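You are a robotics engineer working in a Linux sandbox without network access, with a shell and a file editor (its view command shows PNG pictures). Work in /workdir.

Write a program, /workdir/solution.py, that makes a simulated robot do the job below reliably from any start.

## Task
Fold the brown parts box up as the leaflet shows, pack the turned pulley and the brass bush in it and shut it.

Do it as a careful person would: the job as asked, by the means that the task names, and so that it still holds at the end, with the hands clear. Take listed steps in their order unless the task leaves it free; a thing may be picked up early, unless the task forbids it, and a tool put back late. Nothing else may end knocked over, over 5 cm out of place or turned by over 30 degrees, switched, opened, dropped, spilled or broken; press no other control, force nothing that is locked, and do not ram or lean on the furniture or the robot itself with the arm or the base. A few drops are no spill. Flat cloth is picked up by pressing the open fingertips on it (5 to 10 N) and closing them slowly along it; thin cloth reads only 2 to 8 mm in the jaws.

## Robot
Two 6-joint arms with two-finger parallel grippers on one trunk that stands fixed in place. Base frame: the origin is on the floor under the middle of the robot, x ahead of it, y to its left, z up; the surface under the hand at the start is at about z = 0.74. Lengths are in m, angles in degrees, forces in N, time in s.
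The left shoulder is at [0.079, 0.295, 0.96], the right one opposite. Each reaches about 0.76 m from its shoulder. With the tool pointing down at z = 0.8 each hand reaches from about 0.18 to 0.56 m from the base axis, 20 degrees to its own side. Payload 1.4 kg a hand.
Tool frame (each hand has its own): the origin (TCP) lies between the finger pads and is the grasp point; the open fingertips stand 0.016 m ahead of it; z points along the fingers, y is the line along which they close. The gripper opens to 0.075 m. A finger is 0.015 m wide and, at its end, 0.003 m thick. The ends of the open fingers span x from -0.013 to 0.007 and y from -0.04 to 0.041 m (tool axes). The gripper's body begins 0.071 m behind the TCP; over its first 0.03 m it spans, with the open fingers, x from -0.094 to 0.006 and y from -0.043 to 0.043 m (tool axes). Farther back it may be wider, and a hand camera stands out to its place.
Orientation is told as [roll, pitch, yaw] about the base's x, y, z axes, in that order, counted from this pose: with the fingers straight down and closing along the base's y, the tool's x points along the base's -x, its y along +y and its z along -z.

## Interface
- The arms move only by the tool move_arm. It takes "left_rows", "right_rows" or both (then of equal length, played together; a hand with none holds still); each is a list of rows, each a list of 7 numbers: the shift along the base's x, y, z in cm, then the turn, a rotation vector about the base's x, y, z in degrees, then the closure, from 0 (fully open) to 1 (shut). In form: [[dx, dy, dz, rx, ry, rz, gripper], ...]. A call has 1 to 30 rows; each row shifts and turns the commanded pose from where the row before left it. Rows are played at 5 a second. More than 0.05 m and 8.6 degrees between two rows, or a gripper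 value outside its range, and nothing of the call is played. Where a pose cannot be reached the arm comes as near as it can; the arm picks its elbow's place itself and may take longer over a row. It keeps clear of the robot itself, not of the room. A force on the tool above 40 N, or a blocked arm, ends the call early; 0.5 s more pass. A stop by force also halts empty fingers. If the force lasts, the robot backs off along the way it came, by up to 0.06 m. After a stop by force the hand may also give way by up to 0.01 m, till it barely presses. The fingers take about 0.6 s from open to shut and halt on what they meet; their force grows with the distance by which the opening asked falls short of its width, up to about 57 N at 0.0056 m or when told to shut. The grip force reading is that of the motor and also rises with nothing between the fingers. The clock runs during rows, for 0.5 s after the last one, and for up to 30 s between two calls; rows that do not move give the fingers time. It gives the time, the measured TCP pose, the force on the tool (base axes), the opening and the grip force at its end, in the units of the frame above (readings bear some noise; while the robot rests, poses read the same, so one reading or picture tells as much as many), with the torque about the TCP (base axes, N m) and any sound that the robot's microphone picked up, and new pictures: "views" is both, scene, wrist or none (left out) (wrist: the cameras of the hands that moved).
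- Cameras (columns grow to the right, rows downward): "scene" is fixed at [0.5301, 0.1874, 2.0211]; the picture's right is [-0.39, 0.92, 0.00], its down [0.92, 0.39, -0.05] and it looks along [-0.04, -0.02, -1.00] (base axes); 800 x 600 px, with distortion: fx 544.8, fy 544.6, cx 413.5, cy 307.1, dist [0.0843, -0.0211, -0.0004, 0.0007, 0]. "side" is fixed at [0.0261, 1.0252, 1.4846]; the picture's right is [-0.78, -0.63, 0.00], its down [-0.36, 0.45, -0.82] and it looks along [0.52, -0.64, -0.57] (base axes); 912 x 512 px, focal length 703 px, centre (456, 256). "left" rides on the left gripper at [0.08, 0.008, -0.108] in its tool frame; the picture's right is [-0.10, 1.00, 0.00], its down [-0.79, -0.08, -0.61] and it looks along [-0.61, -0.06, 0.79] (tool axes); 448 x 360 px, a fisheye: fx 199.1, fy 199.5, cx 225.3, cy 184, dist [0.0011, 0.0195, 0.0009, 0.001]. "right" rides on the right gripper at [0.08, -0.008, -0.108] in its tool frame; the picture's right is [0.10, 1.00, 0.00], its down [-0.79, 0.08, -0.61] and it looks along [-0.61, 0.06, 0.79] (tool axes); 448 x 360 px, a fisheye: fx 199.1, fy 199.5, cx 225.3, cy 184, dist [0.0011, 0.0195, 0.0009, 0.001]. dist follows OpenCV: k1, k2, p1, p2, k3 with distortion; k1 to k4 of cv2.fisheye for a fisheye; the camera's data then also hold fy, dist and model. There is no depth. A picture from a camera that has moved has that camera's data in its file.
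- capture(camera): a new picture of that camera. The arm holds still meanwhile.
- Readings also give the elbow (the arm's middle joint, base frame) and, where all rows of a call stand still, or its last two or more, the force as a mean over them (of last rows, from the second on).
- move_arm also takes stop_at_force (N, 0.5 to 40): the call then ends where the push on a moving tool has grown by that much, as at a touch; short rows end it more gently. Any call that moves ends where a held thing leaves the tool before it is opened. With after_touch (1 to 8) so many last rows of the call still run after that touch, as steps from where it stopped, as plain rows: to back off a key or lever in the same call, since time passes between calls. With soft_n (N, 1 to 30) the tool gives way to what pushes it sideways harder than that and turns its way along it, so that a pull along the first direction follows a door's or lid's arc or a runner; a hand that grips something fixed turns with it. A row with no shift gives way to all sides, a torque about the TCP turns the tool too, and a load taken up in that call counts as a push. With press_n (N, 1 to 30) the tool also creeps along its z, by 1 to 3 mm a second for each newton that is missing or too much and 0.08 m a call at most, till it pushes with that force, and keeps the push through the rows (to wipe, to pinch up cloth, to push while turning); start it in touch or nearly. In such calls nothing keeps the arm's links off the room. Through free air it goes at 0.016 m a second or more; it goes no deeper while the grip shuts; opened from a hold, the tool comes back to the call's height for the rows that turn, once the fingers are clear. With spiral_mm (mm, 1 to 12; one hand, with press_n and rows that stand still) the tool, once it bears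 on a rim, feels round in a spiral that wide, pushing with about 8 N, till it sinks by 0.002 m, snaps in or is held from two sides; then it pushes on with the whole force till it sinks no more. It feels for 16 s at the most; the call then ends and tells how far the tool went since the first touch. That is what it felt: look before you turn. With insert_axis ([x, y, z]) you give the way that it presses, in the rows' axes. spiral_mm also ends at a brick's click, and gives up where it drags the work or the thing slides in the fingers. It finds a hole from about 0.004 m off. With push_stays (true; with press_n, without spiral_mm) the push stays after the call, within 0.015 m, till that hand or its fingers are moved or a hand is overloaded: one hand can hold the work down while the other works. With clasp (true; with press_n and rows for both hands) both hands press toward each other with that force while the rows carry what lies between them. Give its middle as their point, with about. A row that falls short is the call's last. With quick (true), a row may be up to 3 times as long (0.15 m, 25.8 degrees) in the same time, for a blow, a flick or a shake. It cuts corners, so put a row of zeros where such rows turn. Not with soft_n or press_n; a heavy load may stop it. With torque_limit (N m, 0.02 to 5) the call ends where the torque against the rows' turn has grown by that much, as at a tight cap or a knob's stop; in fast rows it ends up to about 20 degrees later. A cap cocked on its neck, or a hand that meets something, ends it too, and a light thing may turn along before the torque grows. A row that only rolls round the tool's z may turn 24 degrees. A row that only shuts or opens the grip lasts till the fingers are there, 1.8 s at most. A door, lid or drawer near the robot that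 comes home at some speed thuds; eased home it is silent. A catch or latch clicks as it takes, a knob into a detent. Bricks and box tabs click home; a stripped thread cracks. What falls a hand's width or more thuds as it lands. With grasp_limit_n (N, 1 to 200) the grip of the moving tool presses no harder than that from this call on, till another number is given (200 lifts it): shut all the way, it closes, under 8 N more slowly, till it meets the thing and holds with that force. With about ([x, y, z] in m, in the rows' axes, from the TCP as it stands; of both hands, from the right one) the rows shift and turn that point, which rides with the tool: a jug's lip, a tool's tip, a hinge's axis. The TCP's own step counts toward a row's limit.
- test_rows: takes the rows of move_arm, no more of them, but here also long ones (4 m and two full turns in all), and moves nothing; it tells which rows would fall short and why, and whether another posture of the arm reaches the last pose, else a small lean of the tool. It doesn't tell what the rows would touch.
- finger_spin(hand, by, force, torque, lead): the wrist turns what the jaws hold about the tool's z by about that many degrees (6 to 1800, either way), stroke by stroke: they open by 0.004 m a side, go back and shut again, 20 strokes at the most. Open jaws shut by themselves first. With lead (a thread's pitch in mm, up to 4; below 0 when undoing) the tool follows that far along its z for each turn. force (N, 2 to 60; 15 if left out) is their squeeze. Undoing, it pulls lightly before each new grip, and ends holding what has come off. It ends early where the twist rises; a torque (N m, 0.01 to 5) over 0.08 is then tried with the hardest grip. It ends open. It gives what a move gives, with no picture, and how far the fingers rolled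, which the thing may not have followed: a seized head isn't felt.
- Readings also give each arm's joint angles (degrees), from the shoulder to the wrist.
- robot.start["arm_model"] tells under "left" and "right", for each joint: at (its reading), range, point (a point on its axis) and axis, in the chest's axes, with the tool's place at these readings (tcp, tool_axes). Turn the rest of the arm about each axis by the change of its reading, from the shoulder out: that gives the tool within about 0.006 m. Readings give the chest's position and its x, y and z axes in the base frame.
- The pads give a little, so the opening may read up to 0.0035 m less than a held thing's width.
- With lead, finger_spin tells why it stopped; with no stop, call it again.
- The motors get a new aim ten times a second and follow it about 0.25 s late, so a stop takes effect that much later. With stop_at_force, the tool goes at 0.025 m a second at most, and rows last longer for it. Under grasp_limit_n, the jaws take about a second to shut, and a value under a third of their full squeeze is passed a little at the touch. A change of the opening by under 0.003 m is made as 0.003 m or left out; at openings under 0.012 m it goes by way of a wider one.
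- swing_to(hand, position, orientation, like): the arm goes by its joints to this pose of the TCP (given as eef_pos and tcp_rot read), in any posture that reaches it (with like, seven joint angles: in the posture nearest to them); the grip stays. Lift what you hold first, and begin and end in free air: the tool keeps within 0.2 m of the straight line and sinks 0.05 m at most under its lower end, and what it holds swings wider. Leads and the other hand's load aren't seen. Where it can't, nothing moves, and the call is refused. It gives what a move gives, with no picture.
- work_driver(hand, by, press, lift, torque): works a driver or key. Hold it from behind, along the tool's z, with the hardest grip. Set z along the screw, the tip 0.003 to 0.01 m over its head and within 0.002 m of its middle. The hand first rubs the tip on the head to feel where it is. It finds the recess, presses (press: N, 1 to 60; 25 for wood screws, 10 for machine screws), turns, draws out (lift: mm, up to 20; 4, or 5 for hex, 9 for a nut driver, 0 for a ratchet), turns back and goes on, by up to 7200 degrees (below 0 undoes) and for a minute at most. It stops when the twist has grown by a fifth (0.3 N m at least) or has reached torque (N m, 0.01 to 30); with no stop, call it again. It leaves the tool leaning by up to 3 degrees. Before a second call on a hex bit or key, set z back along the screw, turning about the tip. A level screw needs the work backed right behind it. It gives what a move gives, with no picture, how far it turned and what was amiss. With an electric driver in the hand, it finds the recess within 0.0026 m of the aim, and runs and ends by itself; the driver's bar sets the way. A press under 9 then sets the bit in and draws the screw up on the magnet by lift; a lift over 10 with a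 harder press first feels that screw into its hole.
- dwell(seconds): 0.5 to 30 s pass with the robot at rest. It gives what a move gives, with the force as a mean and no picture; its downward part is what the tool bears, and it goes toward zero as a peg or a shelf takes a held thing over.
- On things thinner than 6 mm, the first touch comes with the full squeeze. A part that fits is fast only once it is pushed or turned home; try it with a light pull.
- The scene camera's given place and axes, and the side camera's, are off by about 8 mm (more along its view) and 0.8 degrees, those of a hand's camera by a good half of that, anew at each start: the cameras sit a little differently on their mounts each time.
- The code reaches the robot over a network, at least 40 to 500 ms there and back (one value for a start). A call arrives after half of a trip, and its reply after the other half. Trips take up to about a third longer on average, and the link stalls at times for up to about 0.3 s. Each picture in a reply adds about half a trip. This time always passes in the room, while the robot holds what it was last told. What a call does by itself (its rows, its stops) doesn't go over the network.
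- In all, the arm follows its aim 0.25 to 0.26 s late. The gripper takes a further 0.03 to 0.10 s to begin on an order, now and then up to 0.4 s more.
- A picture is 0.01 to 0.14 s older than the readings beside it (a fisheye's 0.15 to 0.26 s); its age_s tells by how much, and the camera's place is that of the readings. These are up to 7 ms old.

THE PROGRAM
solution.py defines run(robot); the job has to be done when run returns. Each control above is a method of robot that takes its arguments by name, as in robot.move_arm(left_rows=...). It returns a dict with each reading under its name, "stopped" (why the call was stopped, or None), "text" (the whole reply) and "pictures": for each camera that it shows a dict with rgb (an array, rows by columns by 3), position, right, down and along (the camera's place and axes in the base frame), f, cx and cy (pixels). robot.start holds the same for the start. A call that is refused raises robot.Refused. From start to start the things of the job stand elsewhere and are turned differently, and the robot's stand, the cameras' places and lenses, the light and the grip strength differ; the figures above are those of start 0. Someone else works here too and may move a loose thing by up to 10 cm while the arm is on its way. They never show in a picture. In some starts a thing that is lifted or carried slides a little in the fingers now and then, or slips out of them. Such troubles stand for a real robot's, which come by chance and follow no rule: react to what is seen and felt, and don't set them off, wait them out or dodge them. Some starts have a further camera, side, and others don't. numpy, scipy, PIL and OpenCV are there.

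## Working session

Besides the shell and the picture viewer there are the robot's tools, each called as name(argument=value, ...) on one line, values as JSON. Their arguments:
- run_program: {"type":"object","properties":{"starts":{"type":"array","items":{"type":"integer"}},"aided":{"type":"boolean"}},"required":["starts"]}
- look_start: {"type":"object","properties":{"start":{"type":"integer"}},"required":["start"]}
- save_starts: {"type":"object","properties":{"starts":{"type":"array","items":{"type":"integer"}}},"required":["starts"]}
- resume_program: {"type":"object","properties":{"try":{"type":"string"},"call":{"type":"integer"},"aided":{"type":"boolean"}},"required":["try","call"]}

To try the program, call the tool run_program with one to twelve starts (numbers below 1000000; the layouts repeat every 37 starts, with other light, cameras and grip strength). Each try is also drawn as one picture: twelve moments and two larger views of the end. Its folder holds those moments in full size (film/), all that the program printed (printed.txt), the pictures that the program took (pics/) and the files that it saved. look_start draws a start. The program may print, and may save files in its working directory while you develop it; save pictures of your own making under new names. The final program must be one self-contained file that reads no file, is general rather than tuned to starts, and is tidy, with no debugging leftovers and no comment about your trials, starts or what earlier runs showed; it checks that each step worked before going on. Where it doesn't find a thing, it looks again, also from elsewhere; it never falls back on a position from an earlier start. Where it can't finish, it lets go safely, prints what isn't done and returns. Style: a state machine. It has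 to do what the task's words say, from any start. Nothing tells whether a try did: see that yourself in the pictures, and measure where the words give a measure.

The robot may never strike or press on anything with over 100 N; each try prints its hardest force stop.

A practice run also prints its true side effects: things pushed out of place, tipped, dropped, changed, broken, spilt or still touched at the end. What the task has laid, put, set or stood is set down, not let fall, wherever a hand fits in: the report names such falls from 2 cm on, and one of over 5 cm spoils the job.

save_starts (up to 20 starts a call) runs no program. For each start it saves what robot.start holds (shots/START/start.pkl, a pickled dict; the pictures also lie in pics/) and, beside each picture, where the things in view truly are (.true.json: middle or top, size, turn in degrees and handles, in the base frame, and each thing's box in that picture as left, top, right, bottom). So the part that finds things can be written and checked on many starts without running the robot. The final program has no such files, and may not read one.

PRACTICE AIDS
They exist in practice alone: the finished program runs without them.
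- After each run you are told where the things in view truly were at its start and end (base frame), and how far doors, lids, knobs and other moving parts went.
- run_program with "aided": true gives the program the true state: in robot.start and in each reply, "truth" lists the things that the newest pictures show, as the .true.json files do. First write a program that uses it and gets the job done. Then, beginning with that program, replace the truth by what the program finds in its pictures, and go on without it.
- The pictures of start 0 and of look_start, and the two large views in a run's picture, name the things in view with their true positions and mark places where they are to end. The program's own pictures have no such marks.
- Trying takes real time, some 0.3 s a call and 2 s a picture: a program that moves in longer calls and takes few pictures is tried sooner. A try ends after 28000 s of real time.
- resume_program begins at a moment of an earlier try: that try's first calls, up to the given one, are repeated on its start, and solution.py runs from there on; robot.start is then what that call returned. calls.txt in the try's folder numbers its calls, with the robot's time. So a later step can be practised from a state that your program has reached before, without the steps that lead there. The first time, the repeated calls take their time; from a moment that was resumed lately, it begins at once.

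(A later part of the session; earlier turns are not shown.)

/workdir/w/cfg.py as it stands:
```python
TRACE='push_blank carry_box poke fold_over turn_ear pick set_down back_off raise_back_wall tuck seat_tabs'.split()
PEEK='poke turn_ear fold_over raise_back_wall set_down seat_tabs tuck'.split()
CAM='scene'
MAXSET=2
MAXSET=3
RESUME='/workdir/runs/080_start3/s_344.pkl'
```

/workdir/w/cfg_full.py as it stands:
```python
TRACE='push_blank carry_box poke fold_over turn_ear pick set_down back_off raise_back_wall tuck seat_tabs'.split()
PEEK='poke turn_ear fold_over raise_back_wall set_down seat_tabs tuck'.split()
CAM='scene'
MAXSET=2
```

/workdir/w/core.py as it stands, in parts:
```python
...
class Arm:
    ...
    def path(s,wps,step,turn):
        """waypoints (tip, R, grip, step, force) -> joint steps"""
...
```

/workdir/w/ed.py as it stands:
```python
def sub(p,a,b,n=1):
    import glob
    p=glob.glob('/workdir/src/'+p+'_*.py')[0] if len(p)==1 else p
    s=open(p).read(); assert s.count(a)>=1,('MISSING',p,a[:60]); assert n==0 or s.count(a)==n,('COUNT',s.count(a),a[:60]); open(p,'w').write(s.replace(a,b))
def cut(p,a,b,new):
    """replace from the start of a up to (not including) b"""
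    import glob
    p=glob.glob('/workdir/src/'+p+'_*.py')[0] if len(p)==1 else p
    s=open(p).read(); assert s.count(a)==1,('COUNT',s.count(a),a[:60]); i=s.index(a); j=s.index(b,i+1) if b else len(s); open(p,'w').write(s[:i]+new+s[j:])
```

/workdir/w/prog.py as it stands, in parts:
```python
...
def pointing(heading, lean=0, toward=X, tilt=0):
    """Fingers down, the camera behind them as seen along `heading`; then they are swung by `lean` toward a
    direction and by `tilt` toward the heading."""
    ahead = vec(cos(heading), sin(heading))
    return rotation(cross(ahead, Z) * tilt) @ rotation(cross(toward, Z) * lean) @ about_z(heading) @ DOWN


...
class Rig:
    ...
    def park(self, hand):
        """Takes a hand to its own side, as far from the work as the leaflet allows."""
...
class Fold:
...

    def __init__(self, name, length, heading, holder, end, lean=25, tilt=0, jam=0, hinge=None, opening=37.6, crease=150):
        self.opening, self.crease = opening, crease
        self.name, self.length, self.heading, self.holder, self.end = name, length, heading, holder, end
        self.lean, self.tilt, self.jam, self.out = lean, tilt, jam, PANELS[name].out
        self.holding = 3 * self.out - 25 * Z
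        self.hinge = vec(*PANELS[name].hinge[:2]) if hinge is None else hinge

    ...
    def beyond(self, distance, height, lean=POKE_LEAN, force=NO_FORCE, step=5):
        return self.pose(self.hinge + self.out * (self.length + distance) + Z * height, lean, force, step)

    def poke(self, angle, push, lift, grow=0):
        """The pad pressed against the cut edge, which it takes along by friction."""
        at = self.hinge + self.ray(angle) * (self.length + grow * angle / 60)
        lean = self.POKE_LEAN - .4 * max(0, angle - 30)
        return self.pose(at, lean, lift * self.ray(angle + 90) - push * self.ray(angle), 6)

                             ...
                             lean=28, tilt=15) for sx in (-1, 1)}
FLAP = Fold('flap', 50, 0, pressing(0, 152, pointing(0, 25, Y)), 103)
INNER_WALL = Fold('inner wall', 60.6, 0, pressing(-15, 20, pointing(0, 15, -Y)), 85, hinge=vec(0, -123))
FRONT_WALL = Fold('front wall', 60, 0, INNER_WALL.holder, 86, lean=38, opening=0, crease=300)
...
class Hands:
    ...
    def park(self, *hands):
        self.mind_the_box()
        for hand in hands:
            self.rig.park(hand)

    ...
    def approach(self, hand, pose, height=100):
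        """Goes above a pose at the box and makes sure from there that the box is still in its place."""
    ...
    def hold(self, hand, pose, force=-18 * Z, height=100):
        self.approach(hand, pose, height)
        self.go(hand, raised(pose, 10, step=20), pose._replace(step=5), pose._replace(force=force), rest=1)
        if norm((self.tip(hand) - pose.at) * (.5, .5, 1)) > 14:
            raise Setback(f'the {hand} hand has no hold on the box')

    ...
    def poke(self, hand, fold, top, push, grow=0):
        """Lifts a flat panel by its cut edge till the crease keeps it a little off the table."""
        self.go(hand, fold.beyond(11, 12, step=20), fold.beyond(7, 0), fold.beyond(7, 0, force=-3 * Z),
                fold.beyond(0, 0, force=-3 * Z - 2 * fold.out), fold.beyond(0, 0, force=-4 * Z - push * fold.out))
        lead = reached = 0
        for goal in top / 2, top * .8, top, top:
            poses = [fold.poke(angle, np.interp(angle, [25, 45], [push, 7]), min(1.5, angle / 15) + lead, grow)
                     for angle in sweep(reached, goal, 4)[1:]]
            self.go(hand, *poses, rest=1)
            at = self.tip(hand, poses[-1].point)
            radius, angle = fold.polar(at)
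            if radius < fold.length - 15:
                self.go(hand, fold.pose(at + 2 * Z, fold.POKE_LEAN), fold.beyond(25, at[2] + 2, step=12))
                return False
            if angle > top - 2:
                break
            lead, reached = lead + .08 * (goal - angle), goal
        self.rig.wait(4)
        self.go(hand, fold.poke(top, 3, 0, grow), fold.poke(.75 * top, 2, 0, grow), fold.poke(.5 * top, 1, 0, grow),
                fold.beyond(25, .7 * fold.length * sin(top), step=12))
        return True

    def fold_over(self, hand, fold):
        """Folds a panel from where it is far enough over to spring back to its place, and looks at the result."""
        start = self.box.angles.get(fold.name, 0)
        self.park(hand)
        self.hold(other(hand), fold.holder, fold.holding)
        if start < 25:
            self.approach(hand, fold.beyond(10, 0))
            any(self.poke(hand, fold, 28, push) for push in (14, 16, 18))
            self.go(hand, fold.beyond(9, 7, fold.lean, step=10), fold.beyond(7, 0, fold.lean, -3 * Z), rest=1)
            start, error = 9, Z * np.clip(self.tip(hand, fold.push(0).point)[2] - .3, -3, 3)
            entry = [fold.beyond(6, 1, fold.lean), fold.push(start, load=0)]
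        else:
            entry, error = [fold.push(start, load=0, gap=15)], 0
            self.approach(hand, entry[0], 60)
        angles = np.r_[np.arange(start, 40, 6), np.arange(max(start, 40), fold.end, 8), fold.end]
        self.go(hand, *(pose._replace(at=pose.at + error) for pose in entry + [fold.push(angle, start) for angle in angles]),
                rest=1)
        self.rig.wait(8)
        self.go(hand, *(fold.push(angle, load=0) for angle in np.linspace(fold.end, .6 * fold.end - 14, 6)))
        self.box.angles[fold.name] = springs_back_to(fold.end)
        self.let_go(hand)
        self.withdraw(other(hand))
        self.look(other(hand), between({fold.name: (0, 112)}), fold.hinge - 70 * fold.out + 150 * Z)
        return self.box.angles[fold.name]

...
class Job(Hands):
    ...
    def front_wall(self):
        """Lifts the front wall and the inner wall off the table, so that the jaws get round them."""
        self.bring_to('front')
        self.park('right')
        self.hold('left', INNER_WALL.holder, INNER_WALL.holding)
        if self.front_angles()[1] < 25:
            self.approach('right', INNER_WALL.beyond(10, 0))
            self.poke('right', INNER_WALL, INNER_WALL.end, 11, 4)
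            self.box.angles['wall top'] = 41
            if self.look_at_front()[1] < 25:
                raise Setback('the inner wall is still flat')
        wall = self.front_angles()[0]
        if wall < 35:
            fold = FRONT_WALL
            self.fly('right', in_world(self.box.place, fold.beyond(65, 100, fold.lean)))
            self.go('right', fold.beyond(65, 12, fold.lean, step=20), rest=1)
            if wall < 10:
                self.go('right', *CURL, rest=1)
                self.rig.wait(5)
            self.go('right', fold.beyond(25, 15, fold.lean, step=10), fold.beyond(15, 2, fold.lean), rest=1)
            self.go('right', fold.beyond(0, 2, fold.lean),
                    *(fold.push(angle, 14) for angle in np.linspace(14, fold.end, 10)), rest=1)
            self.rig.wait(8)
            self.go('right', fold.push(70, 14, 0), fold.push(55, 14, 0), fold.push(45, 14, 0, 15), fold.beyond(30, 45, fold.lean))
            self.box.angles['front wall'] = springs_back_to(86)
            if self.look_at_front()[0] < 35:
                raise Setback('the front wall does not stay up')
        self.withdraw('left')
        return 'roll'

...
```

```bash
cd /workdir && w/oo 70
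```

```text
== runs/082_start3

344 ===== wings
344 fold_over left left wing
350 poke left left wing 28 14 > poke [288.0 -1.0 -89.5] ls90 rs90 lbe88 rbe87 fw90 wt81 iw99
367 locate v3 r OK m106 c0.00 [287.1 -0.6 -89.0] mv [-0.9 -1.9 0.2] err [-1.9 0.4 0.5] | | T  > fold_over 
368 SETBACK the left wing does not stand @ enter:1632 wings:1821 > setback 
369 back_off
374 ===== wings
374 fold_over left left wing
380 poke left left wing 28 14 > poke 
397 locate v6 r OK m110 c0.00 [287.4 -1.0 -89.0] mv [-0.8 -1.9 0.2] err [-1.6 -0.0 0.5] | | T  > fold_over 
398 SETBACK the left wing does not stand @ enter:1632 wings:1821 > setback 
399 back_off
404 ===== wings
404 fold_over left left wing
410 poke left left wing 28 14 > poke 
427 locate v9 r OK m106 c0.00 [287.7 0.2 -89.0] mv [-0.6 -0.9 0.2] err [-1.3 1.2 0.6] | lw2 | T  > fold_over lw1
428 SETBACK the left wing does not stand @ enter:1632 wings:1821 > setback 
429 back_off
434 ===== wings
434 fold_over left left wing
440 poke left left wing 28 14 > poke lw7
457 locate v12 r OK m96 c0.00 [287.4 -0.2 -89.1] mv [-0.8 -1.8 0.1] err [-1.6 0.8 0.5] | lw98 | T lw103 > fold_over lw103
458 fold_over right right wing
464 poke right right wing 28 14 > poke 
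481 locate v15 l OK m110 c0.01 [288.6 4.4 -89.8] mv [-1.0 2.5 -0.2] err [-0.4 5.4 -0.2] | rw2 | T  > fold_over rw1
482 SETBACK the right wing does not stand @ enter:1632 wings:1821 > setback 
483 END setbacks {'wings': 3} real 174 s cpu 19 s

12:00
```

```bash
cd /workdir && cat w/cfg_full.py > w/cfg.py && cat >> w/cfg.py <<'E'
MAXSET=0
RESUME='/workdir/runs/080_start3/s_344.pkl'
GO=PEEKGO=('wings',)
CAM='side'
ROT=True
SPLIT=lambda state,hand,fn: fn=='poke'
def script(job,dbg):
    from prog import WINGS
    f=WINGS['left']
    job.park('left')
    job.hold('right',f.holder,f.holding)
    job.approach('left',f.beyond(10,0))
    job.poke('left',f,28,14)
E
```

```text
(no output)
```

resume_program(try="080_start3", call=344, aided=true)

```text
start 3: the program ran to its end; ended at 877 s after 47 calls; force stops 0; side effects: pk box lid is still touched; picture: runs/083_start3/film.png
truly, at the start (base frame, m): brown parts box middle [0.392, 0.066, 0.741], turned -69.0 degrees; turned pulley middle [0.317, -0.143, 0.748], turned -82.0 degrees; brown parts box inside top [0.394, 0.067, 0.743], turned -69.0 degrees; brass bush middle [0.52, -0.128, 0.749], turned -174.0 degrees; brown parts box left front ear middle [0.267, 0.146, 0.741], turned to -0.0 degrees (shut 90.0, open 0.0); brown parts box left side middle [0.348, 0.178, 0.741], turned to -0.0 degrees (shut 90.0, open 0.0); brown parts box front wall middle [0.308, 0.033, 0.741], turned to -0.0 degrees (shut 90.0, open 0.0); brown parts box wall top middle [0.277, 0.021, 0.741], turned to -0.0 degrees (shut 90.0, open 0.0); brown parts box right front ear middle [0.354, -0.078, 0.741], turned to -0.0 degrees (shut 90.0, open 0.0); brown parts box left back ear middle [0.43, 0.21, 0.741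], turned to 0.0 degrees (shut 90.0, open 0.0); brown parts box inner wall middle [0.248, 0.01, 0.741], turned to -0.0 degrees (shut 90.0, open 0.0); brown parts box back wall middle [0.477, 0.099, 0.741], turned to -0.0 degrees (shut 90.0, open 0.0); brown parts box right side middle [0.436, -0.046, 0.741], turned to -0.0 degrees (shut 90.0, open 0.0); brown parts box left lid wing middle [0.52, 0.232, 0.741], turned to 0.0 degrees (shut 90.0, open 0.0); brown parts box lid middle [0.556, 0.13, 0.741], turned to -0.0 degrees (shut 90.0, open 0.0); brown parts box right back ear middle [0.518, -0.014, 0.741], turned to 0.0 degrees (shut 90.0, open 0.0)
truly, at the end (base frame, m): brown parts box middle [0.289, -0.002, 0.742], turned -90.0 degrees; turned pulley middle [0.326, -0.371, 0.748], turned -153.0 degrees; brown parts box inside top [0.29, -0.002, 0.743], turned -90.0 degrees; brass bush middle [0.553, -0.342, 0.749], turned -174.0 degrees; brown parts box lid middle [0.465, 0.0, 0.741], turned to 0.1 degrees (shut 90.0, open 0.0); brown parts box left lid wing middle [0.467, 0.108, 0.741], turned to 0.0 degrees (shut 90.0, open 0.0); brown parts box right lid wing middle [0.468, -0.108, 0.742], turned to 0.4 degrees (shut 90.0, open 0.0); brown parts box back wall middle [0.379, -0.001, 0.741], turned to -0.1 degrees (shut 90.0, open 0.0); brown parts box lid flap middle [0.546, 0.001, 0.741], turned to 0.1 degrees (shut 90.0, open 0.0); brown parts box right back ear middle [0.349, -0.063, 0.77], turned to 86.6 degrees (shut 90.0, open 0.0); brown parts box left back ear middle [0.347, 0.061, 0.771], turned to 87.8 degrees (shut 90.0, open 0.0); brown parts box right side middle [0.289, -0.093, 0.771], turned to 90.1 degrees (shut 90.0, open 0.0); brown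 parts box left side middle [0.288, 0.09, 0.771], turned to 89.5 degrees (shut 90.0, open 0.0); brown parts box inner wall middle [0.234, -0.002, 0.772], turned to 98.6 degrees (shut 90.0, open 0.0); brown parts box front wall middle [0.227, -0.002, 0.771], turned to 89.6 degrees (shut 90.0, open 0.0); brown parts box wall top middle [0.23, -0.002, 0.8], turned to 80.6 degrees (shut 90.0, open 0.0)
truly, parts that move: brown parts box left front ear turns from 90 (shut) to 0 (open) degrees: -0 at the start, -0 to 89.6 on the way, 89.6 at the end; brown parts box left side turns from 90 (shut) to 0 (open) degrees: -0 at the start, -0 to 89.6 on the way, 89.5 at the end; brown parts box front wall turns from 90 (shut) to 0 (open) degrees: -0 at the start, -0 to 89.6 on the way, 89.6 at the end; brown parts box wall top turns from 90 (shut) to 0 (open) degrees: -0 at the start, -0 to 80.6 on the way, 80.6 at the end; brown parts box right front ear turns from 90 (shut) to 0 (open) degrees: -0 at the start, -0 to -0 on the way, -0 at the end; brown parts box left back ear turns from 90 (shut) to 0 (open) degrees: 0 at the start, 0 to 87.8 on the way, 87.8 at the end; brown parts box inner wall turns from 90 (shut) to 0 (open) degrees: -0 at the start, -0 to 98.6 on the way, 98.6 at the end; brown parts box back wall turns from 90 (shut) to 0 (open) degrees: -0 at the start, -0.1 to -0 on the way, -0.1 at the end
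```

```bash
cd /workdir && w/oo 70; ls runs/083*/pics | head -40
```

```text
== runs/083_start3

348 go r [25.0 180.0 3.0] miss [6.3 -8.9 -7.8] rot [-1.9 -0.7 -0.2] op 0.0 /40 F [3.4 -1.1 26.8] > [289.0 -1.0 -89.5] ls90 rs90 lbe88 rbe87 fw90 wt81 iw99
351 poke left left wing 28 14
352 go l [-147.8 191.0 12.0] miss [-2.9 -4.1 0.6] rot [-0.7 0.4 -0.0] op 38.0 /0 F [0.5 -0.2 0.4] > 
354 go l [-143.8 191.0 0.0] miss [-3.0 -1.8 0.5] rot [-0.2 0.2 -0.2] op 38.0 /0 F [-0.3 -1.2 2.7] > 
356 go l [-143.8 191.0 0.0] miss [-3.2 -1.8 -0.0] rot [-0.2 0.2 -0.2] op 38.0 /0 F [-1.3 -0.5 6.0] > 
358 go l [-136.8 191.0 0.0] miss [-3.9 -1.3 0.3] rot [-0.2 0.7 -0.0] op 38.0 /0 F [-2.1 -1.3 5.8] > 
360 go l [-136.8 191.0 0.0] miss [6.1 -3.2 0.8] rot [-0.3 -0.5 -0.2] op 38.8 /5 F [-11.8 -1.8 4.6] > 
362 go l [-136.7 191.0 3.0] miss [6.6 -2.7 -1.0] rot [-0.2 -0.6 -0.2] op 39.1 /6 F [-12.3 -0.4 -0.9] > 
364 go l [-136.4 191.0 6.1] miss [6.4 -2.5 -3.7] rot [-0.2 -0.6 -0.2] op 39.1 /6 F [-12.9 0.5 -1.1] > 
366 go l [-136.0 191.0 9.1] miss [6.1 -3.1 -6.6] rot [-0.2 -0.6 -0.2] op 39.1 /7 F [-13.3 0.9 -1.8] > 
368 go l [-135.3 191.0 12.0] miss [5.5 -2.9 -9.4] rot [-0.2 -0.6 -0.3] op 39.1 /6 F [-13.1 -0.8 -0.6] > 
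370 go l [-134.7 191.0 14.4] miss [5.0 -2.5 -10.4] rot [-0.3 -0.6 -0.3] op 39.1 /6 F [-11.7 -0.7 -1.0] > lw3
372 go l [-133.9 191.0 16.7] miss [4.3 -2.4 -12.4] rot [-0.3 -0.6 -0.3] op 39.1 /6 F [-13.2 -0.5 -1.2] > 
374 go l [-133.0 191.0 19.0] miss [3.3 -2.5 -14.2] rot [-0.3 -0.5 -0.3] op 39.1 /6 F [-13.1 0.1 -1.2] > lw4
376 go l [-132.1 191.0 21.2] miss [2.6 -2.5 -15.4] rot [-0.3 -0.6 -0.3] op 39.1 /6 F [-12.7 1.4 -1.2] > lw5
378 go l [-131.0 191.0 23.4] miss [1.7 -2.4 -12.8] rot [-0.7 -0.4 -0.3] op 39.1 /6 F [-12.4 1.0 -1.2] > lw10
380 go l [-131.0 191.0 23.4] miss [2.0 -2.5 -12.5] rot [-0.7 -0.4 -0.3] op 39.1 /6 F [-12.8 -0.2 -1.4] > 
383 go l [-131.0 191.0 23.4] miss [4.8 -3.3 -7.7] rot [-0.7 -0.8 -0.3] op 38.0 /0 F [0.5 1.2 -2.0] > lw0
385 go l [-133.5 191.0 17.8] miss [7.8 -4.7 -6.3] rot [-0.5 -1.3 -0.3] op 38.0 /0 F [-0.4 -0.3 1.4] > 
387 go l [-135.3 191.0 12.0] miss [6.3 -2.5 -1.0] rot [-0.2 -1.3 -0.4] op 38.0 /0 F [1.0 -0.5 1.3] > 
389 go l [-161.8 191.0 16.4] miss [2.9 -3.6 -3.8] rot [-0.9 -1.0 0.0] op 38.0 /0 F [0.3 2.6 -0.5] >  > poke 
391 END setbacks {} real 37 s cpu 8 s

12:01
396_right.json
396_right.png
399_right.json
399_right.png
401_side.json
401_side.png
403_left.json
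403_left.png
405_side.json
405_side.png
407_side.json
407_side.png
409_side.json
409_side.png
411_side.json
411_side.png
413_side.json
413_side.png
415_side.json
415_side.png
417_side.json
417_side.png
419_side.json
419_side.png
421_side.json
421_side.png
423_side.json
423_side.png
425_side.json
425_side.png
427_side.json
427_side.png
429_side.json
429_side.png
431_side.json
431_side.png
433_side.json
433_side.png
437_side.json
437_side.png
```

```bash
cd /workdir && for d in runs/078* runs/079*; do D=$d w/oo 45; done; grep -h "poke" runs/080*/out.txt | grep TRUE
```

```text
== runs/078_start0

443 poke left flap
444 go l [0.0 292.5 12.0] miss [-4.3 2.7 -1.1] rot [0.2 1.0 -0.1] op 38.0 /0 F [0.5 0.6 0.7] > [347.0 -68.0 -1.1] ls89 rs90 lbe87 rbe86 fw90 wt80 iw99 lw92 rw101
446 go l [0.0 287.5 0.0] miss [0.1 2.3 -0.7] rot [0.0 0.0 -0.2] op 38.0 /0 F [-0.0 0.6 1.8] > 
448 go l [0.0 287.5 0.0] miss [0.2 2.3 -0.9] rot [0.0 0.0 -0.1] op 38.0 /0 F [1.2 2.3 6.9] > 
450 go l [0.0 282.5 0.0] miss [0.2 5.5 -0.9] rot [0.5 -0.0 0.0] op 38.4 /1 F [-1.2 4.4 4.9] > 
452 go l [0.0 282.5 0.0] miss [0.8 -3.3 -0.8] rot [-0.8 0.0 0.2] op 38.4 /3 F [-3.0 8.0 4.4] > 
454 go l [0.0 282.4 3.1] miss [1.2 -3.5 -3.3] rot [-0.9 -0.0 0.2] op 38.4 /4 F [-0.6 6.5 -2.3] > 
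456 go l [0.0 282.1 6.1] miss [1.2 -3.5 -3.7] rot [-0.9 -0.1 0.2] op 38.4 /3 F [-0.4 7.2 -1.4] > fl4
458 go l [0.0 281.7 9.1] miss [1.4 -2.9 -4.7] rot [-0.9 -0.2 0.2] op 38.4 /4 F [0.4 7.3 -1.4] > fl6
460 go l [0.0 281.0 12.1] miss [1.3 -2.6 -5.4] rot [-0.9 -0.2 0.1] op 38.4 /3 F [-0.6 6.8 -3.2] > fl9
462 go l [0.0 280.4 14.5] miss [1.3 -2.1 -5.5] rot [-0.9 -0.3 0.2] op 38.4 /3 F [-1.1 7.3 -1.7] > fl12
464 go l [0.0 279.6 16.8] miss [1.5 -2.1 -5.0] rot [-0.9 -0.2 0.1] op 38.4 /4 F [0.7 6.8 -2.3] > fl15
466 go l [0.0 278.7 19.1] miss [2.3 -30.5 3.7] rot [-6.9 -0.4 -0.4] op 38.0 /0 F [0.4 0.4 -1.5] > fl0
468 go l [2.3 248.3 24.8] miss [0.6 1.6 -1.0] rot [-0.3 -0.2 -0.1] op 38.0 /0 F [-1.5 1.0 -0.2] > 
470 go l [0.0 307.5 24.8] miss [-2.1 -0.6 -2.2] rot [0.1 -0.1 0.4] op 38.0 /0 F [2.2 -0.6 -0.5] >  > poke 
472 END setbacks {'clear': 1} real 24 s cpu 5 s

12:02
== runs/079_start0

443 poke left flap
444 go r [0.0 152.0 3.0] miss [0.1 -2.6 -3.7] rot [-1.2 0.1 -0.5] op 0.0 /43 F [-2.7 -5.5 27.0] > [347.0 -68.0 -1.1] ls89 rs90 lbe87 rbe86 fw90 wt80 iw99 lw92 rw101
446 go l [0.0 282.5 0.0] miss [0.6 -5.0 -0.5] rot [-1.4 -0.1 0.3] op 39.2 /5 F [-2.4 12.5 5.2] > 
448 go l [0.0 281.0 12.1] miss [0.5 -4.1 -5.1] rot [-1.5 -0.2 0.2] op 39.2 /6 F [-0.9 13.4 -0.5] > fl9
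450 go l [0.0 278.7 19.1] miss [0.4 -2.9 -7.4] rot [-1.5 -0.2 0.0] op 39.2 /6 F [-0.9 12.3 -1.9] > fl14
452 go l [0.0 276.6 23.5] miss [0.4 -3.2 -4.2] rot [-1.4 0.1 -0.1] op 39.2 /6 F [-0.6 12.7 0.7] > fl24
454 go l [0.0 276.6 23.5] miss [0.4 -3.2 -4.1] rot [-1.4 0.1 -0.1] op 39.2 /6 F [-0.2 12.2 0.1] > 
457 go l [0.0 307.5 16.4] miss [-2.5 -3.8 0.2] rot [-1.0 0.3 0.3] op 38.0 /0 F [1.3 -0.8 -0.7] > fl9 > poke 
459 END setbacks {'clear': 1} real 19 s cpu 5 s

12:02
 137  268.6   TRUE poke [382.0 21.0 -96.6]  ls9
 161  331.4   TRUE poke [383.0 22.0 -96.6]  rs7
 292  689.1  TRUE poke [349.0 -60.0 -0.9]  rs89 rbe86 wt41 iw1
 375  857.4   TRUE poke [280.0 1.0 -90.4]  rs90 lw28
 119  259.8   TRUE poke [399.0 -21.0 -92.8]  ls5
 143  323.1   TRUE poke   rs4
 273  688.8  TRUE poke [356.0 -60.0 -0.8]  rs90 wt39
 112  261.9   TRUE poke [391.0 3.0 -101.7]  ls7
 136  332.1   TRUE poke   rs9
 266  729.9  TRUE poke [354.0 -54.0 -0.4]  rbe86 wt41 iw1
```

```bash
cd /workdir && python3 - <<'E'
import sys; sys.path.insert(0,'w')
from ed import *
sub('h',"for goal in top / 2, top * .8, top, top:","for goal in top / 2, top * .8, *[top] * 5:")
sub('h',"np.interp(angle, [25, 45], [push, 7])","np.interp(angle, [33, 48], [push, 7])")
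sub('h',"""fold.beyond(25, .7 * fold.length * sin(top), step=12))
        return True""","""fold.beyond(25, .7 * fold.length * sin(top), step=12))
        return angle > top - 10""")
sub('h',"any(self.poke(hand, fold, 28, push) for push in (14, 16, 18))","any(self.poke(hand, fold, 33, fold.thrust + more) for more in (0, 2, 4))")
sub('f',"""hinge=None, opening=37.6, crease=150):
        self.opening, self.crease = opening, crease""","""hinge=None, opening=37.6, crease=150,
                 thrust=9):
        self.opening, self.crease, self.thrust = opening, crease, thrust""")
sub('f',"pointing(0, 25, Y)), 103)","pointing(0, 25, Y)), 103, thrust=14)")
sub('f',"hinge=vec(0, -123))","hinge=vec(0, -123), thrust=11)")
sub('j',"INNER_WALL.end, 11, 4)","INNER_WALL.end, INNER_WALL.thrust, 4)")
E
./build; cat w/cfg_full.py > w/cfg.py && cat >> w/cfg.py <<'E'
MAXSET=3
RESUME='/workdir/runs/080_start3/s_344.pkl'
E
```

```text
(no output)
```

resume_program(try="080_start3", call=344, aided=true)

```text
start 3: the program ran to its end; ended at 1303 s after 198 calls; force stops 0; side effects: none; picture: runs/084_start3/film.png
truly, at the start (base frame, m): brown parts box middle [0.392, 0.066, 0.741], turned -69.0 degrees; turned pulley middle [0.317, -0.143, 0.748], turned -82.0 degrees; brown parts box inside top [0.394, 0.067, 0.743], turned -69.0 degrees; brass bush middle [0.52, -0.128, 0.749], turned -174.0 degrees; brown parts box left front ear middle [0.267, 0.146, 0.741], turned to -0.0 degrees (shut 90.0, open 0.0); brown parts box left side middle [0.348, 0.178, 0.741], turned to -0.0 degrees (shut 90.0, open 0.0); brown parts box front wall middle [0.308, 0.033, 0.741], turned to -0.0 degrees (shut 90.0, open 0.0); brown parts box wall top middle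 [0.277, 0.021, 0.741], turned to -0.0 degrees (shut 90.0, open 0.0); brown parts box right front ear middle [0.354, -0.078, 0.741], turned to -0.0 degrees (shut 90.0, open 0.0); brown parts box left back ear middle [0.43, 0.21, 0.741], turned to 0.0 degrees (shut 90.0, open 0.0); brown parts box inner wall middle [0.248, 0.01, 0.741], turned to -0.0 degrees (shut 90.0, open 0.0); brown parts box back wall middle [0.477, 0.099, 0.741], turned to -0.0 degrees (shut 90.0, open 0.0); brown parts box right side middle [0.436, -0.046, 0.741], turned to -0.0 degrees (shut 90.0, open 0.0); brown parts box left lid wing middle [0.52, 0.232, 0.741], turned to 0.0 degrees (shut 90.0, open 0.0); brown parts box lid middle [0.556, 0.13, 0.741], turned to -0.0 degrees (shut 90.0, open 0.0); brown parts box right back ear middle [0.518, -0.014, 0.741], turned to 0.0 degrees (shut 90.0, open 0.0)
truly, at the end (base frame, m): brown parts box middle [0.347, -0.132, 0.741], turned 8.0 degrees; turned pulley middle [0.326, -0.371, 0.748], turned -153.0 degrees; brown parts box inside top [0.347, -0.131, 0.743], turned 8.0 degrees; brass bush middle [0.553, -0.342, 0.749], turned -174.0 degrees; brown parts box right side middle [0.438, -0.119, 0.771], turned to 89.9 degrees (shut 90.0, open 0.0); brown parts box wall top middle [0.356, -0.19, 0.8], turned to 81.3 degrees (shut 90.0, open 0.0); brown parts box right back ear middle [0.4, -0.064, 0.771], turned to 87.7 degrees (shut 90.0, open 0.0); brown parts box inner wall middle [0.355, -0.186, 0.772], turned to 97.9 degrees (shut 90.0, open 0.0); brown parts box front wall middle [0.356, -0.193, 0.771], turned to 89.6 degrees (shut 90.0, open 0.0); brown parts box right lid wing middle [0.411, 0.01, 0.838], turned to 100.1 degrees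 (shut 90.0, open 0.0); brown parts box back wall middle [0.335, -0.051, 0.762], turned to 44.1 degrees (shut 90.0, open 0.0); brown parts box lid middle [0.326, 0.01, 0.822], turned to 0.7 degrees (shut 90.0, open 0.0); brown parts box left back ear middle [0.277, -0.083, 0.771], turned to 87.9 degrees (shut 90.0, open 0.0); brown parts box left side middle [0.256, -0.146, 0.771], turned to 89.2 degrees (shut 90.0, open 0.0); brown parts box lid flap middle [0.321, 0.045, 0.885], turned to 55.7 degrees (shut 90.0, open 0.0); brown parts box left lid wing middle [0.247, -0.014, 0.838], turned to 102.5 degrees (shut 90.0, open 0.0)
truly, parts that move: brown parts box left front ear turns from 90 (shut) to 0 (open) degrees: -0 at the start, -0 to 90 on the way, 89.6 at the end; brown parts box left side turns from 90 (shut) to 0 (open) degrees: -0 at the start, -0 to 89.6 on the way, 89.2 at the end; brown parts box front wall turns from 90 (shut) to 0 (open) degrees: -0 at the start, -0 to 90.4 on the way, 89.6 at the end; brown parts box wall top turns from 90 (shut) to 0 (open) degrees: -0 at the start, -0 to 81.3 on the way, 81.3 at the end; brown parts box right front ear turns from 90 (shut) to 0 (open) degrees: -0 at the start, -0 to -0 on the way, -0 at the end; brown parts box left back ear turns from 90 (shut) to 0 (open) degrees: 0 at the start, 0 to 89.6 on the way, 87.9 at the end; brown parts box inner wall turns from 90 (shut) to 0 (open) degrees: -0 at the start, -0 to 98.6 on the way, 97.9 at the end; brown parts box back wall turns from 90 (shut) to 0 (open) degrees: -0 at the start, -0.6 to 89.2 on the way, 44.1 at the end
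flap: the flap does not stand
flap: the flap does not stand
back_wall: the back wall does not stay up
The box is folded, packed and shut.
```

```bash
cd /workdir && w/oo 70
```

```text
== runs/084_start3

344 ===== wings
344 fold_over left left wing
350 poke left left wing 33 9 > poke [288.0 -2.0 -89.5] ls90 rs90 lbe88 rbe87 fw90 wt81 iw99 lw8
370 locate v3 r OK m94 c0.00 [287.4 -0.2 -89.1] mv [-0.7 -1.0 0.1] err [-0.6 0.8 0.4] | lw98 | T lw103 > fold_over lw103
371 fold_over right right wing
377 poke right right wing 33 9 > poke rw5
397 locate v6 l OK m99 c0.00 [288.2 3.6 -90.0] mv [-1.2 2.0 -0.3] err [-0.8 5.6 -0.3] | rw96 | T rw100 > fold_over rw100
398 ===== flap
398 carry_box [355.0 -65.0 0.0]
408 fold_over left flap
414 poke left flap 33 14 > poke [355.0 -70.0 -0.3] fl11
434 locate v11 r OK m109 c0.00 [350.9 -65.4 -0.4] mv [-3.2 0.5 -0.4] err [-4.1 4.6 -0.1] | fl32 | T fl50 > fold_over fl50
435 SETBACK the flap does not stand @ enter:1633 flap:1828 > setback 
436 back_off
441 ===== flap
441 fold_over left flap
447 locate v13 l OK m73 c0.06 [356.9 -66.7 0.7] mv [4.3 -1.5 1.1] err [1.9 3.3 1.0]
455 locate v14 r OK m95 c0.00 [350.8 -65.2 -0.5] mv [-6.1 1.5 -1.1] err [-4.2 3.8 -0.1] | fl29 | T fl54 > fold_over fl54
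456 SETBACK the flap does not stand @ enter:1633 flap:1828 > setback 
457 back_off
462 ===== flap
462 fold_over left flap
468 locate v16 l OK m77 c0.08 [357.8 -66.4 0.9] mv [4.3 -1.7 1.3] err [2.8 2.6 1.2]
476 locate v17 r OK m110 c0.01 [351.2 -65.2 -0.6] mv [-6.6 1.2 -1.5] err [-3.8 3.8 -0.2] | fl54 | T fl56 > fold_over fl56
477 ===== back_wall
490 raise_back_wall > raise_back_wall [354.0 -67.0 0.0] lbe89 rbe89 bw82 l8
500 locate v20 l OK m182 c0.00 [344.7 -88.7 11.8] mv [-8.3 -23.0 12.4] err [-1.3 2.3 -0.0] | bw34 l9 | T bw39
500 SETBACK the back wall does not stay up @ enter:1633 back_wall:1870 > setback [346.0 -91.0 11.9] lbe88 rbe88 bw39 l0
501 back_off
505 ===== back_wall
505 carry_box [355.0 -65.0 0.0]
520 raise_back_wall > raise_back_wall [353.0 -72.0 -0.0] lbe90 rbe90 bw89 l5
530 locate v24 l OK m46 c0.06 [332.7 -89.9 -21.8] mv [-19.8 -21.6 -22.3] err [-14.3 42.1 -30.2] | bw95 l57 | T bw44
530 ===== pack
530 carry_box [355.0 -65.0 0.0]
533 locate v25 r FAIL m26 c0.05 [332.7 -89.9 -21.8] mv [0.0 0.0 0.0] err [-14.3 42.1 -30.2]
535 locate v26 r FAIL m29 c0.07 [332.7 -89.9 -21.8] mv [0.0 0.0 0.0] err [-14.3 42.1 -30.2]
537 locate v27 r FAIL m27 c0.01 [332.7 -89.9 -21.8] mv [0.0 0.0 0.0] err [-14.3 42.1 -30.2]
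539 locate v28 r FAIL m12 c0.03 [332.7 -89.9 -21.8] mv [0.0 0.0 0.0] err [-14.3 42.1 -30.2]
540 locate v29 r FAIL m24 c0.02 [340.0 -40.0 -60.0] mv [0.0 0.0 0.0] err [-7.0 92.0 -68.4]
541 SETBACK the box has been moved @ enter:1633 pack:1880 bring_to:1435 carry_box:1414 approach:1378 > setback [347.0 -132.0 8.4] lfe90 lbe88 rbe88 bw44 l1 p[326.0 -371.0 8.0] b[553.0 -342.0 9.0]
542 END setbacks {'flap': 2, 'back_wall': 1} real 229 s cpu 31 s

12:07
```

```bash
cd /workdir && cat src/d_track.py; sed -n 1,125p src/c_view.py
```

```text
class Tracker:
    """Where the box is and how it is folded. The flat blank also serves to calibrate the arms."""

    LOOSE = np.array([20., 20, 5])
    NEARBY = grid(span(132, 12), span(132, 12), span(30, 5))
    CLOSE = grid(span(8, 4), span(8, 4), span(3, 1.5))
    ANYWHERE = grid(np.arange(200, 640, 20), np.arange(-260, 420, 20), np.arange(-180, 180, 8))

    def __init__(self, arms):
        self.arms, self.place, self.angles = arms, None, {}
        self.spread = np.diag(np.r_[Arm.ERROR_SPREAD, Arm.ERROR_SPREAD, self.LOOSE] ** 2)
        self.anchor, self.lessons, self.foreign = None, Counter(), .08

    def search(self, views):
        """The likeliest places of the box on the whole table, each turned another way."""
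        guess = vec(400, 100, -90) if self.place is None else self.place
        scores = sum(np.maximum(match_places(view, self.ANYWHERE, guess, self.angles), -.2) for view in views)
        places = []
        for place in self.ANYWHERE[np.argsort(-scores)[:2000]]:
            if all(abs(wrap(place[2] - known[2])) > 30 for known in places):
                places.append(place)
        return places[:3]

    def predict(self, arm, place):
        """The hand camera in the box frame, how it changes with the unknowns, and its scatter between views."""
        def camera(x):
            return in_box_frame(place + x[-3:], arm.camera(arm.joints, arm.backlash, arm.errors + x[:-3]))

        count = len(arm.errors)
        first = HANDS.index(arm.hand) * count
        now, H = camera(np.zeros(count + 3)), np.zeros((6, len(self.spread)))
        for column, nudge in zip([*range(first, first + count), -3, -2, -1], .01 * np.eye(count + 3)):
            H[:, column] = camera_change(now, camera(nudge)) / .01
        joints = H[:, first:first + 6]
        return now, H, joints @ joints.T * .06 ** 2 + np.diag([.3] * 3 + [.05] * 3) ** 2

    def likeliest(self, view, place, guesses):
        """The guess at the hinges whose outline covers the most card and the least table."""
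        def score(guess):
            surprise = sum(abs(angle - self.angles.get(name, 0)) for name, angle in guess.items())
            return Outline(view, in_box_frame(place, view.camera), {**self.angles, **guess}).support() - .3 * surprise

        return max(guesses, key=score) if len(guesses) > 1 else guesses[0]

    def locate(self, view, guesses=({},), calibrate=False):
        """Updates the place, and the hinges for which angles are guessed. False if the box doesn't show."""
        place, arm = self.place, view.arm
        guess = self.likeliest(view, place, guesses)
        for offsets in self.NEARBY, self.CLOSE:
            scores = match_places(view, place + offsets, place, {**self.angles, **guess})
            place = place + offsets[np.argmax(scores - 1e-4 * distance(offsets, 0))]
        camera, H, scatter = self.predict(arm, place)
        guess = self.likeliest(view, place, guesses)
        angles = {**self.angles, **guess}
        spread = H[:, :-3] @ self.spread[:-3, :-3] @ H[:, :-3].T + H[:, -3:] * self.LOOSE ** 2 @ H[:, -3:].T + scatter
        doubts = {**{name: 2 for name, angle in angles.items() if angle > 15}, **dict.fromkeys(guess, 8)}
        fit = fit_edges(view, camera, spread, angles, doubts, (16, 12, 8, 5, 3, 3) if calibrate else (8, 6, 4, 3, 3))
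        if fit.matched < 45 or fit.conflict > self.foreign:
            return False
        self.place = place + self.LOOSE ** 2 * (H[:, -3:].T @ np.linalg.solve(spread, fit.change))
        self.angles.update({name: fit.angles[name] for name in guess})
        if not calibrate:
            self.anchor = None
        elif fit.matched > 90:
            self.learn(arm, (camera[0] + fit.change[:3], camera[1] @ rotation(fit.change[3:])), fit.spread[:6, :6])
        return True

    def learn(self, arm, seen, seen_spread):
        """A Kalman step on both arms' errors and the place where the blank has been lying."""
        for moved in self.anchor is None, True:
            if moved:
                self.anchor = self.place
                self.spread[-3:], self.spread[:, -3:] = 0, 0
                self.spread[-3:, -3:] = np.diag(self.LOOSE ** 2)
            camera, H, scatter = self.predict(arm, self.anchor)
            surprise, S = camera_change(camera, seen), H @ self.spread @ H.T + scatter + seen_spread
            if surprise @ np.linalg.solve(S, surprise) < 45:
                gain = self.spread @ H.T @ np.linalg.inv(S)
                self.spread -= gain @ S @ gain.T
                change = gain @ surprise
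                for hand, part in zip(HANDS, np.split(change[:-3], 2)):
                    self.arms[hand].errors += part
                self.place = self.anchor = self.anchor + change[-3:]
                self.lessons[arm.hand] += 1
                return

    def points(self):
        return placed(self.place, card_points(self.angles))


def between(ranges, step=4):
    """Guesses for hinges, from their lowest and highest angles."""
    return [dict(zip(ranges, angles)) for angles in product(*(range(low, high + 1, step) for low, high in ranges.values()))]


def camera_change(before, after):
    return np.r_[after[0] - before[0], turn_of(before[1].T @ after[1])]


# ---------------------------------------------------------------- the parts and the room

Part = namedtuple('Part', 'name height grip width flange bore rings chroma clarity slot')
PARTS = (Part('pulley', 17, 4, 54.5, 54.5, 3, (11, 20), (-.12, .09), .4, vec(-40, 3)),
         Part('bush', 18, 8.5, 37, 46.5, 7, (16,), (.17, 1), .2, vec(26, 3)))
PACKING_TILT = 15


def find_part(view, part, middle, reach, floor=0, allowed=None):
    """Looks for the part's dark bore in a ring of its metal. Gives its place and how clearly it shows."""
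    cell, offsets = 1.5, span(reach + 24, 1.5)
    points = grid(offsets, offsets, [0]) + vec(*middle[:2], floor + part.height)
    colours = sample(view.rgb, view.project(points)).reshape(len(offsets), len(offsets), 3)
    colours = cv2.GaussianBlur(colours, (0, 0), .8)
    light = colours.mean(2)
    metal = light * ((chroma(colours) > part.chroma[0]) & (chroma(colours) < part.chroma[1]))
    ring = np.sort([np.roll(metal, (round(radius * cos(angle) / cell), round(radius * sin(angle) / cell)), (0, 1))
                    for radius in part.rings for angle in range(0, 360, 30)], 0)[1]
    bore = cv2.GaussianBlur(light, (0, 0), part.bore / cell / 2)
    clarity = ((ring - bore) / (ring + .25)).ravel() * (abs(points - vec(*middle[:2]))[:, :2].max(1) <= reach)
    if allowed:
        clarity *= allowed(points)
    best = np.argmax(clarity)
    darkness = np.maximum(ring.ravel()[best] - light.ravel(), 0) * (norm(points - points[best]) < 2 * part.bore) + 1e-9
    return (darkness @ points / darkness.sum()) * (1, 1, 0), clarity[best]


class Room:
    """A map of the table: how far its top goes and where the leaflet stands."""

    CELL, CORNER, SHAPE, LEAFLET_HEIGHT = 10, np.array([100, -750]), (80, 165), 270

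    def __init__(self):
        self.cells = np.c_[grid(*map(np.arange, self.SHAPE)) * self.CELL + self.CORNER, np.zeros(np.prod(self.SHAPE))]
        self.inside, self.apart = np.full(self.SHAPE, 100.), np.full(self.SHAPE, 500.)

    def draw(self, views, box_place):
        def disc(mm):
            return cv2.getStructuringElement(cv2.MORPH_ELLIPSE, (mm // self.CELL,) * 2)

        bare, paper = np.zeros((2,) + self.SHAPE, np.uint8)
        for view in views:
            colours = sample(view.rgb, view.project(self.cells[:, None] + grid(span(3, 3), span(3, 3), [0])))
            light, green = colours.mean(2), colours[..., 1] / (colours.sum(2) + .01) - 1 / 3
            grey = (abs(chroma(colours).mean(1)) < .03) & (abs(green.mean(1)) < .015) & (np.ptp(light, axis=1) < .2)
            grey &= (light.mean(1) > .62) & (light.mean(1) < 1.3)
            bare |= cv2.morphologyEx(grey.reshape(self.SHAPE).astype(np.uint8), cv2.MORPH_OPEN, disc(50))
            paper |= ((light.max(1) > 1.05) & (chroma(colours).min(1) < .1) & ~grey).reshape(self.SHAPE)
        card = on_blank(BLANK, (self.cells - vec(*box_place[:2])) @ about_z(box_place[2])).reshape(self.SHAPE) >= 0
        pieces = ndimage.label(bare | cv2.dilate(card.astype(np.uint8), disc(90)))[0]
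        bare = ((bare > 0) & (pieces == np.bincount(pieces[card]).argmax())) | card
        top = cv2.fillConvexPoly(np.zeros(self.SHAPE, np.uint8), cv2.convexHull(np.argwhere(bare)[:, ::-1]), 1)
        self.inside = ndimage.distance_transform_edt(np.pad(top, 1))[1:-1, 1:-1] * self.CELL
        hidden = cv2.morphologyEx((~bare).astype(np.uint8) & cv2.dilate(paper, disc(70)), cv2.MORPH_OPEN, disc(70))
        pieces, count = ndimage.label(hidden & top)
        sizes = ndimage.sum(paper, pieces, range(1, count + 1))
        if count and max(sizes) * self.CELL ** 2 > 80 * 80:
            self.apart = ndimage.distance_transform_edt(pieces != 1 + np.argmax(sizes)) * self.CELL

    def lookup(self, cells, points):
        index = np.rint((points[..., :2] - self.CORNER) / self.CELL).astype(int)
        return cells[np.clip(index[..., 0], 0, self.SHAPE[0] - 1), np.clip(index[..., 1], 0, self.SHAPE[1] - 1)]

    def on_table(self, points):
        """How far points are from the table's edges."""
        return self.lookup(self.inside, points)

    def from_leaflet(self, points):
        above = points[..., 2] - self.LEAFLET_HEIGHT
        return np.hypot(self.lookup(self.apart, points), np.maximum(above, 0))

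    def gap(self, balls):
        return (self.from_leaflet(balls) - RADII).min(-1)


# ---------------------------------------------------------------- pictures

class View:
    """A picture, balanced so that the table top is grey of brightness 1, and where it was taken from."""

    BROWN, DARK = .125, .55

    def __init__(self, picture, arm=None):
        self.lens, self.arm = picture, copy(arm)
        self.fisheye = picture.get('model') == 'fisheye'
        self.camera = stated_camera(picture)
        self.refresh()
        self.rgb = picture['rgb'].astype(np.float32)
        self.rgb /= self.table_colour()
        self.light = self.rgb.mean(2)
        self.chroma = chroma(self.rgb)
        self.brown = (self.chroma > self.BROWN) & (self.light > .2)
        self.votes = np.where(self.brown, 1, np.where(self.light > self.DARK, -1, 0)).astype(np.float32)

    def refresh(self):
        """Takes a hand camera's pose from its arm's latest calibration."""
        if self.arm:
            self.camera = self.arm.camera(self.arm.joints, self.arm.backlash)
        return self

    def table_colour(self):
        pixels = self.project(grid(np.arange(200, 720, 8), np.arange(-380, 560, 8), [0]))
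        colours = sample(self.rgb, pixels)
        beyond_fingers = pixels[:, 1] < self.lens['cy'] - 25 if self.fisheye else True
        lit = colours.mean(1) > 25
        colours = colours[lit & beyond_fingers if np.sum(lit & beyond_fingers) > 200 else lit]
        if len(colours) < 30:
            return np.full(3, 110, np.float32)
        colours = colours[chroma(colours) < np.percentile(chroma(colours), 15) + .05]
        level = np.log(colours.mean(1))
        steps = np.linspace(*np.percentile(level, [30, 95]), 20)
        usual = steps[np.argmax((abs(level - steps[:, None]) < .15).sum(1))]
        return np.median(colours[abs(level - usual) < .15], 0)

    def project(self, points, camera=None):
        position, R = camera or self.camera
        x, y, z = np.moveaxis((points - position) @ R, -1, 0)
        k = self.lens.get('dist')
        if self.fisheye:
            r = np.hypot(x, y) + 1e-9
            angle = np.arctan2(r, z)
            a2 = angle * angle
            scale = angle * (1 + a2 * (k[0] + a2 * (k[1] + a2 * (k[2] + a2 * k[3])))) / r
            u, v = x * scale, y * scale
        else:
            u, v = x / np.maximum(z, 1), y / np.maximum(z, 1)
            if k is not None:
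                r2 = np.minimum(u * u + v * v, 1.5)
                scale = 1 + r2 * (k[0] + r2 * (k[1] + r2 * k[4]))
                u, v = (u * scale + 2 * k[2] * u * v + k[3] * (r2 + 2 * u * u),
                        v * scale + 2 * k[3] * u * v + k[2] * (r2 + 2 * v * v))
        f = self.lens['f']
        return np.clip(np.stack([f * u + self.lens['cx'], self.lens.get('fy', f) * v + self.lens['cy']], -1), -3e3, 3e3)


def chroma(rgb):
    return (rgb[..., 0] - rgb[..., 2]) / (rgb.sum(-1) + .05)


def sample(image, pixels):
    """What an image holds at these pixels; 0 outside it."""
    flat = pixels.reshape(-1, 2).astype(np.float32)
    padded = np.pad(flat, ((0, -len(flat) % 1024), (0, 0))).reshape(-1, 1024, 2)
    values = cv2.remap(image, padded, None, cv2.INTER_LINEAR).reshape((-1,) + image.shape[2:])
    return values[:len(flat)].reshape(pixels.shape[:-1] + image.shape[2:])


# ---------------------------------------------------------------- finding the box in a picture

def rim_of_blank():
    """Points along the outline of each panel, with the outward direction (none at corners) and the panel."""
    rows = []
    for number, panel in enumerate(PANELS.values()):
        following = np.roll(panel.outline, -1, 0)
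        sense = np.sign(np.sum(panel.outline[:, 0] * following[:, 1] - panel.outline[:, 1] * following[:, 0]))
        for a, b in zip(panel.outline, following):
            out = cross(vec(*(b - a)), Z) * sense / norm(b - a)
            count = max(1, round(norm(b - a) / 5))
            rows += [[*(a + (b - a) * k / count), CARD / 2, *(out * (k > 0)), number] for k in range(count)]
    rows = np.array(rows)
    return rows[:, :3], rows[:, 3:6], rows[:, 6].astype(int)


RIM, RIM_OUT, RIM_PANEL = rim_of_blank()


class Outline:
    """How the box looks from a camera given in the box frame."""

    def __init__(self, view, camera, angles):
        frames = [panel_frame(name, angles) for name in NAMES]
        R, shift = (np.array(part)[RIM_PANEL] for part in zip(*frames))
        middle, self.face = dot(R, RIM[:, None]) + shift, R[..., 2]
        self.points = middle + self.face * np.sign(dot(camera[0] - middle, self.face))[:, None] * CARD / 2
        self.out = dot(R, RIM_OUT[:, None])
        self.view, self.camera = view, camera
        self.pixels = view.project(self.points, camera)

    def shadow(self):
        """The pixels that the card covers."""
        mask = np.zeros(self.view.light.shape, np.uint8)
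        for number in range(len(NAMES)):
            cv2.fillPoly(mask, [np.rint(self.pixels[RIM_PANEL == number] * 16).astype(np.int32)], 255, shift=4)
        return mask

    def contour(self):
        """Which points lie on the card's outer contour, and the contour's normals in the picture."""
        along = self.view.project(self.points + cross(self.out, self.face), self.camera) - self.pixels
        normal = along[:, ::-1] * (1, -1) / (norm(along)[:, None] + 1e-9)
        outward = dot(self.view.project(self.points + self.out, self.camera) - self.pixels, normal)
        normal *= np.sign(outward)[:, None]
        beyond = sample(self.shadow(), self.pixels[:, None] + normal[:, None] * np.array([[1.6], [3], [6]]))
        return (abs(outward) > .12) & (beyond.max(1) < 128), normal

    def support(self):
        return float(self.view.votes[self.shadow() > 0].sum())

    def conflict(self):
        """The share of the covered pixels that show something other than card."""
        votes = self.view.votes[cv2.erode(self.shadow(), np.ones((3, 3))) > 0]
```

```bash
cd /workdir && ls runs/084*/s_*; cat w/cfg_full.py > w/cfg.py && cat >> w/cfg.py <<'E'
MAXSET=0
RESUME='/workdir/runs/084_start3/s_477.pkl'
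GO=PEEKGO=('back_wall',)
CAM='side'
TRACE+=['withdraw','park','fly']
PEEK+=['withdraw','park','fly']
STOP='pack'
E
```

```text
runs/084_start3/s_344.pkl
runs/084_start3/s_347.pkl
runs/084_start3/s_350.pkl
runs/084_start3/s_370.pkl
runs/084_start3/s_374.pkl
runs/084_start3/s_377.pkl
runs/084_start3/s_397.pkl
runs/084_start3/s_398.pkl
runs/084_start3/s_401.pkl
runs/084_start3/s_408.pkl
runs/084_start3/s_411.pkl
runs/084_start3/s_414.pkl
runs/084_start3/s_434.pkl
runs/084_start3/s_441.pkl
runs/084_start3/s_444.pkl
runs/084_start3/s_447.pkl
runs/084_start3/s_455.pkl
runs/084_start3/s_462.pkl
runs/084_start3/s_465.pkl
runs/084_start3/s_468.pkl
runs/084_start3/s_476.pkl
runs/084_start3/s_477.pkl
runs/084_start3/s_480.pkl
runs/084_start3/s_483.pkl
runs/084_start3/s_500.pkl
runs/084_start3/s_505.pkl
runs/084_start3/s_509.pkl
runs/084_start3/s_516.pkl
runs/084_start3/s_519.pkl
runs/084_start3/s_530.pkl
runs/084_start3/s_533.pkl
runs/084_start3/s_535.pkl
runs/084_start3/s_537.pkl
runs/084_start3/s_539.pkl
runs/084_start3/s_540.pkl
```

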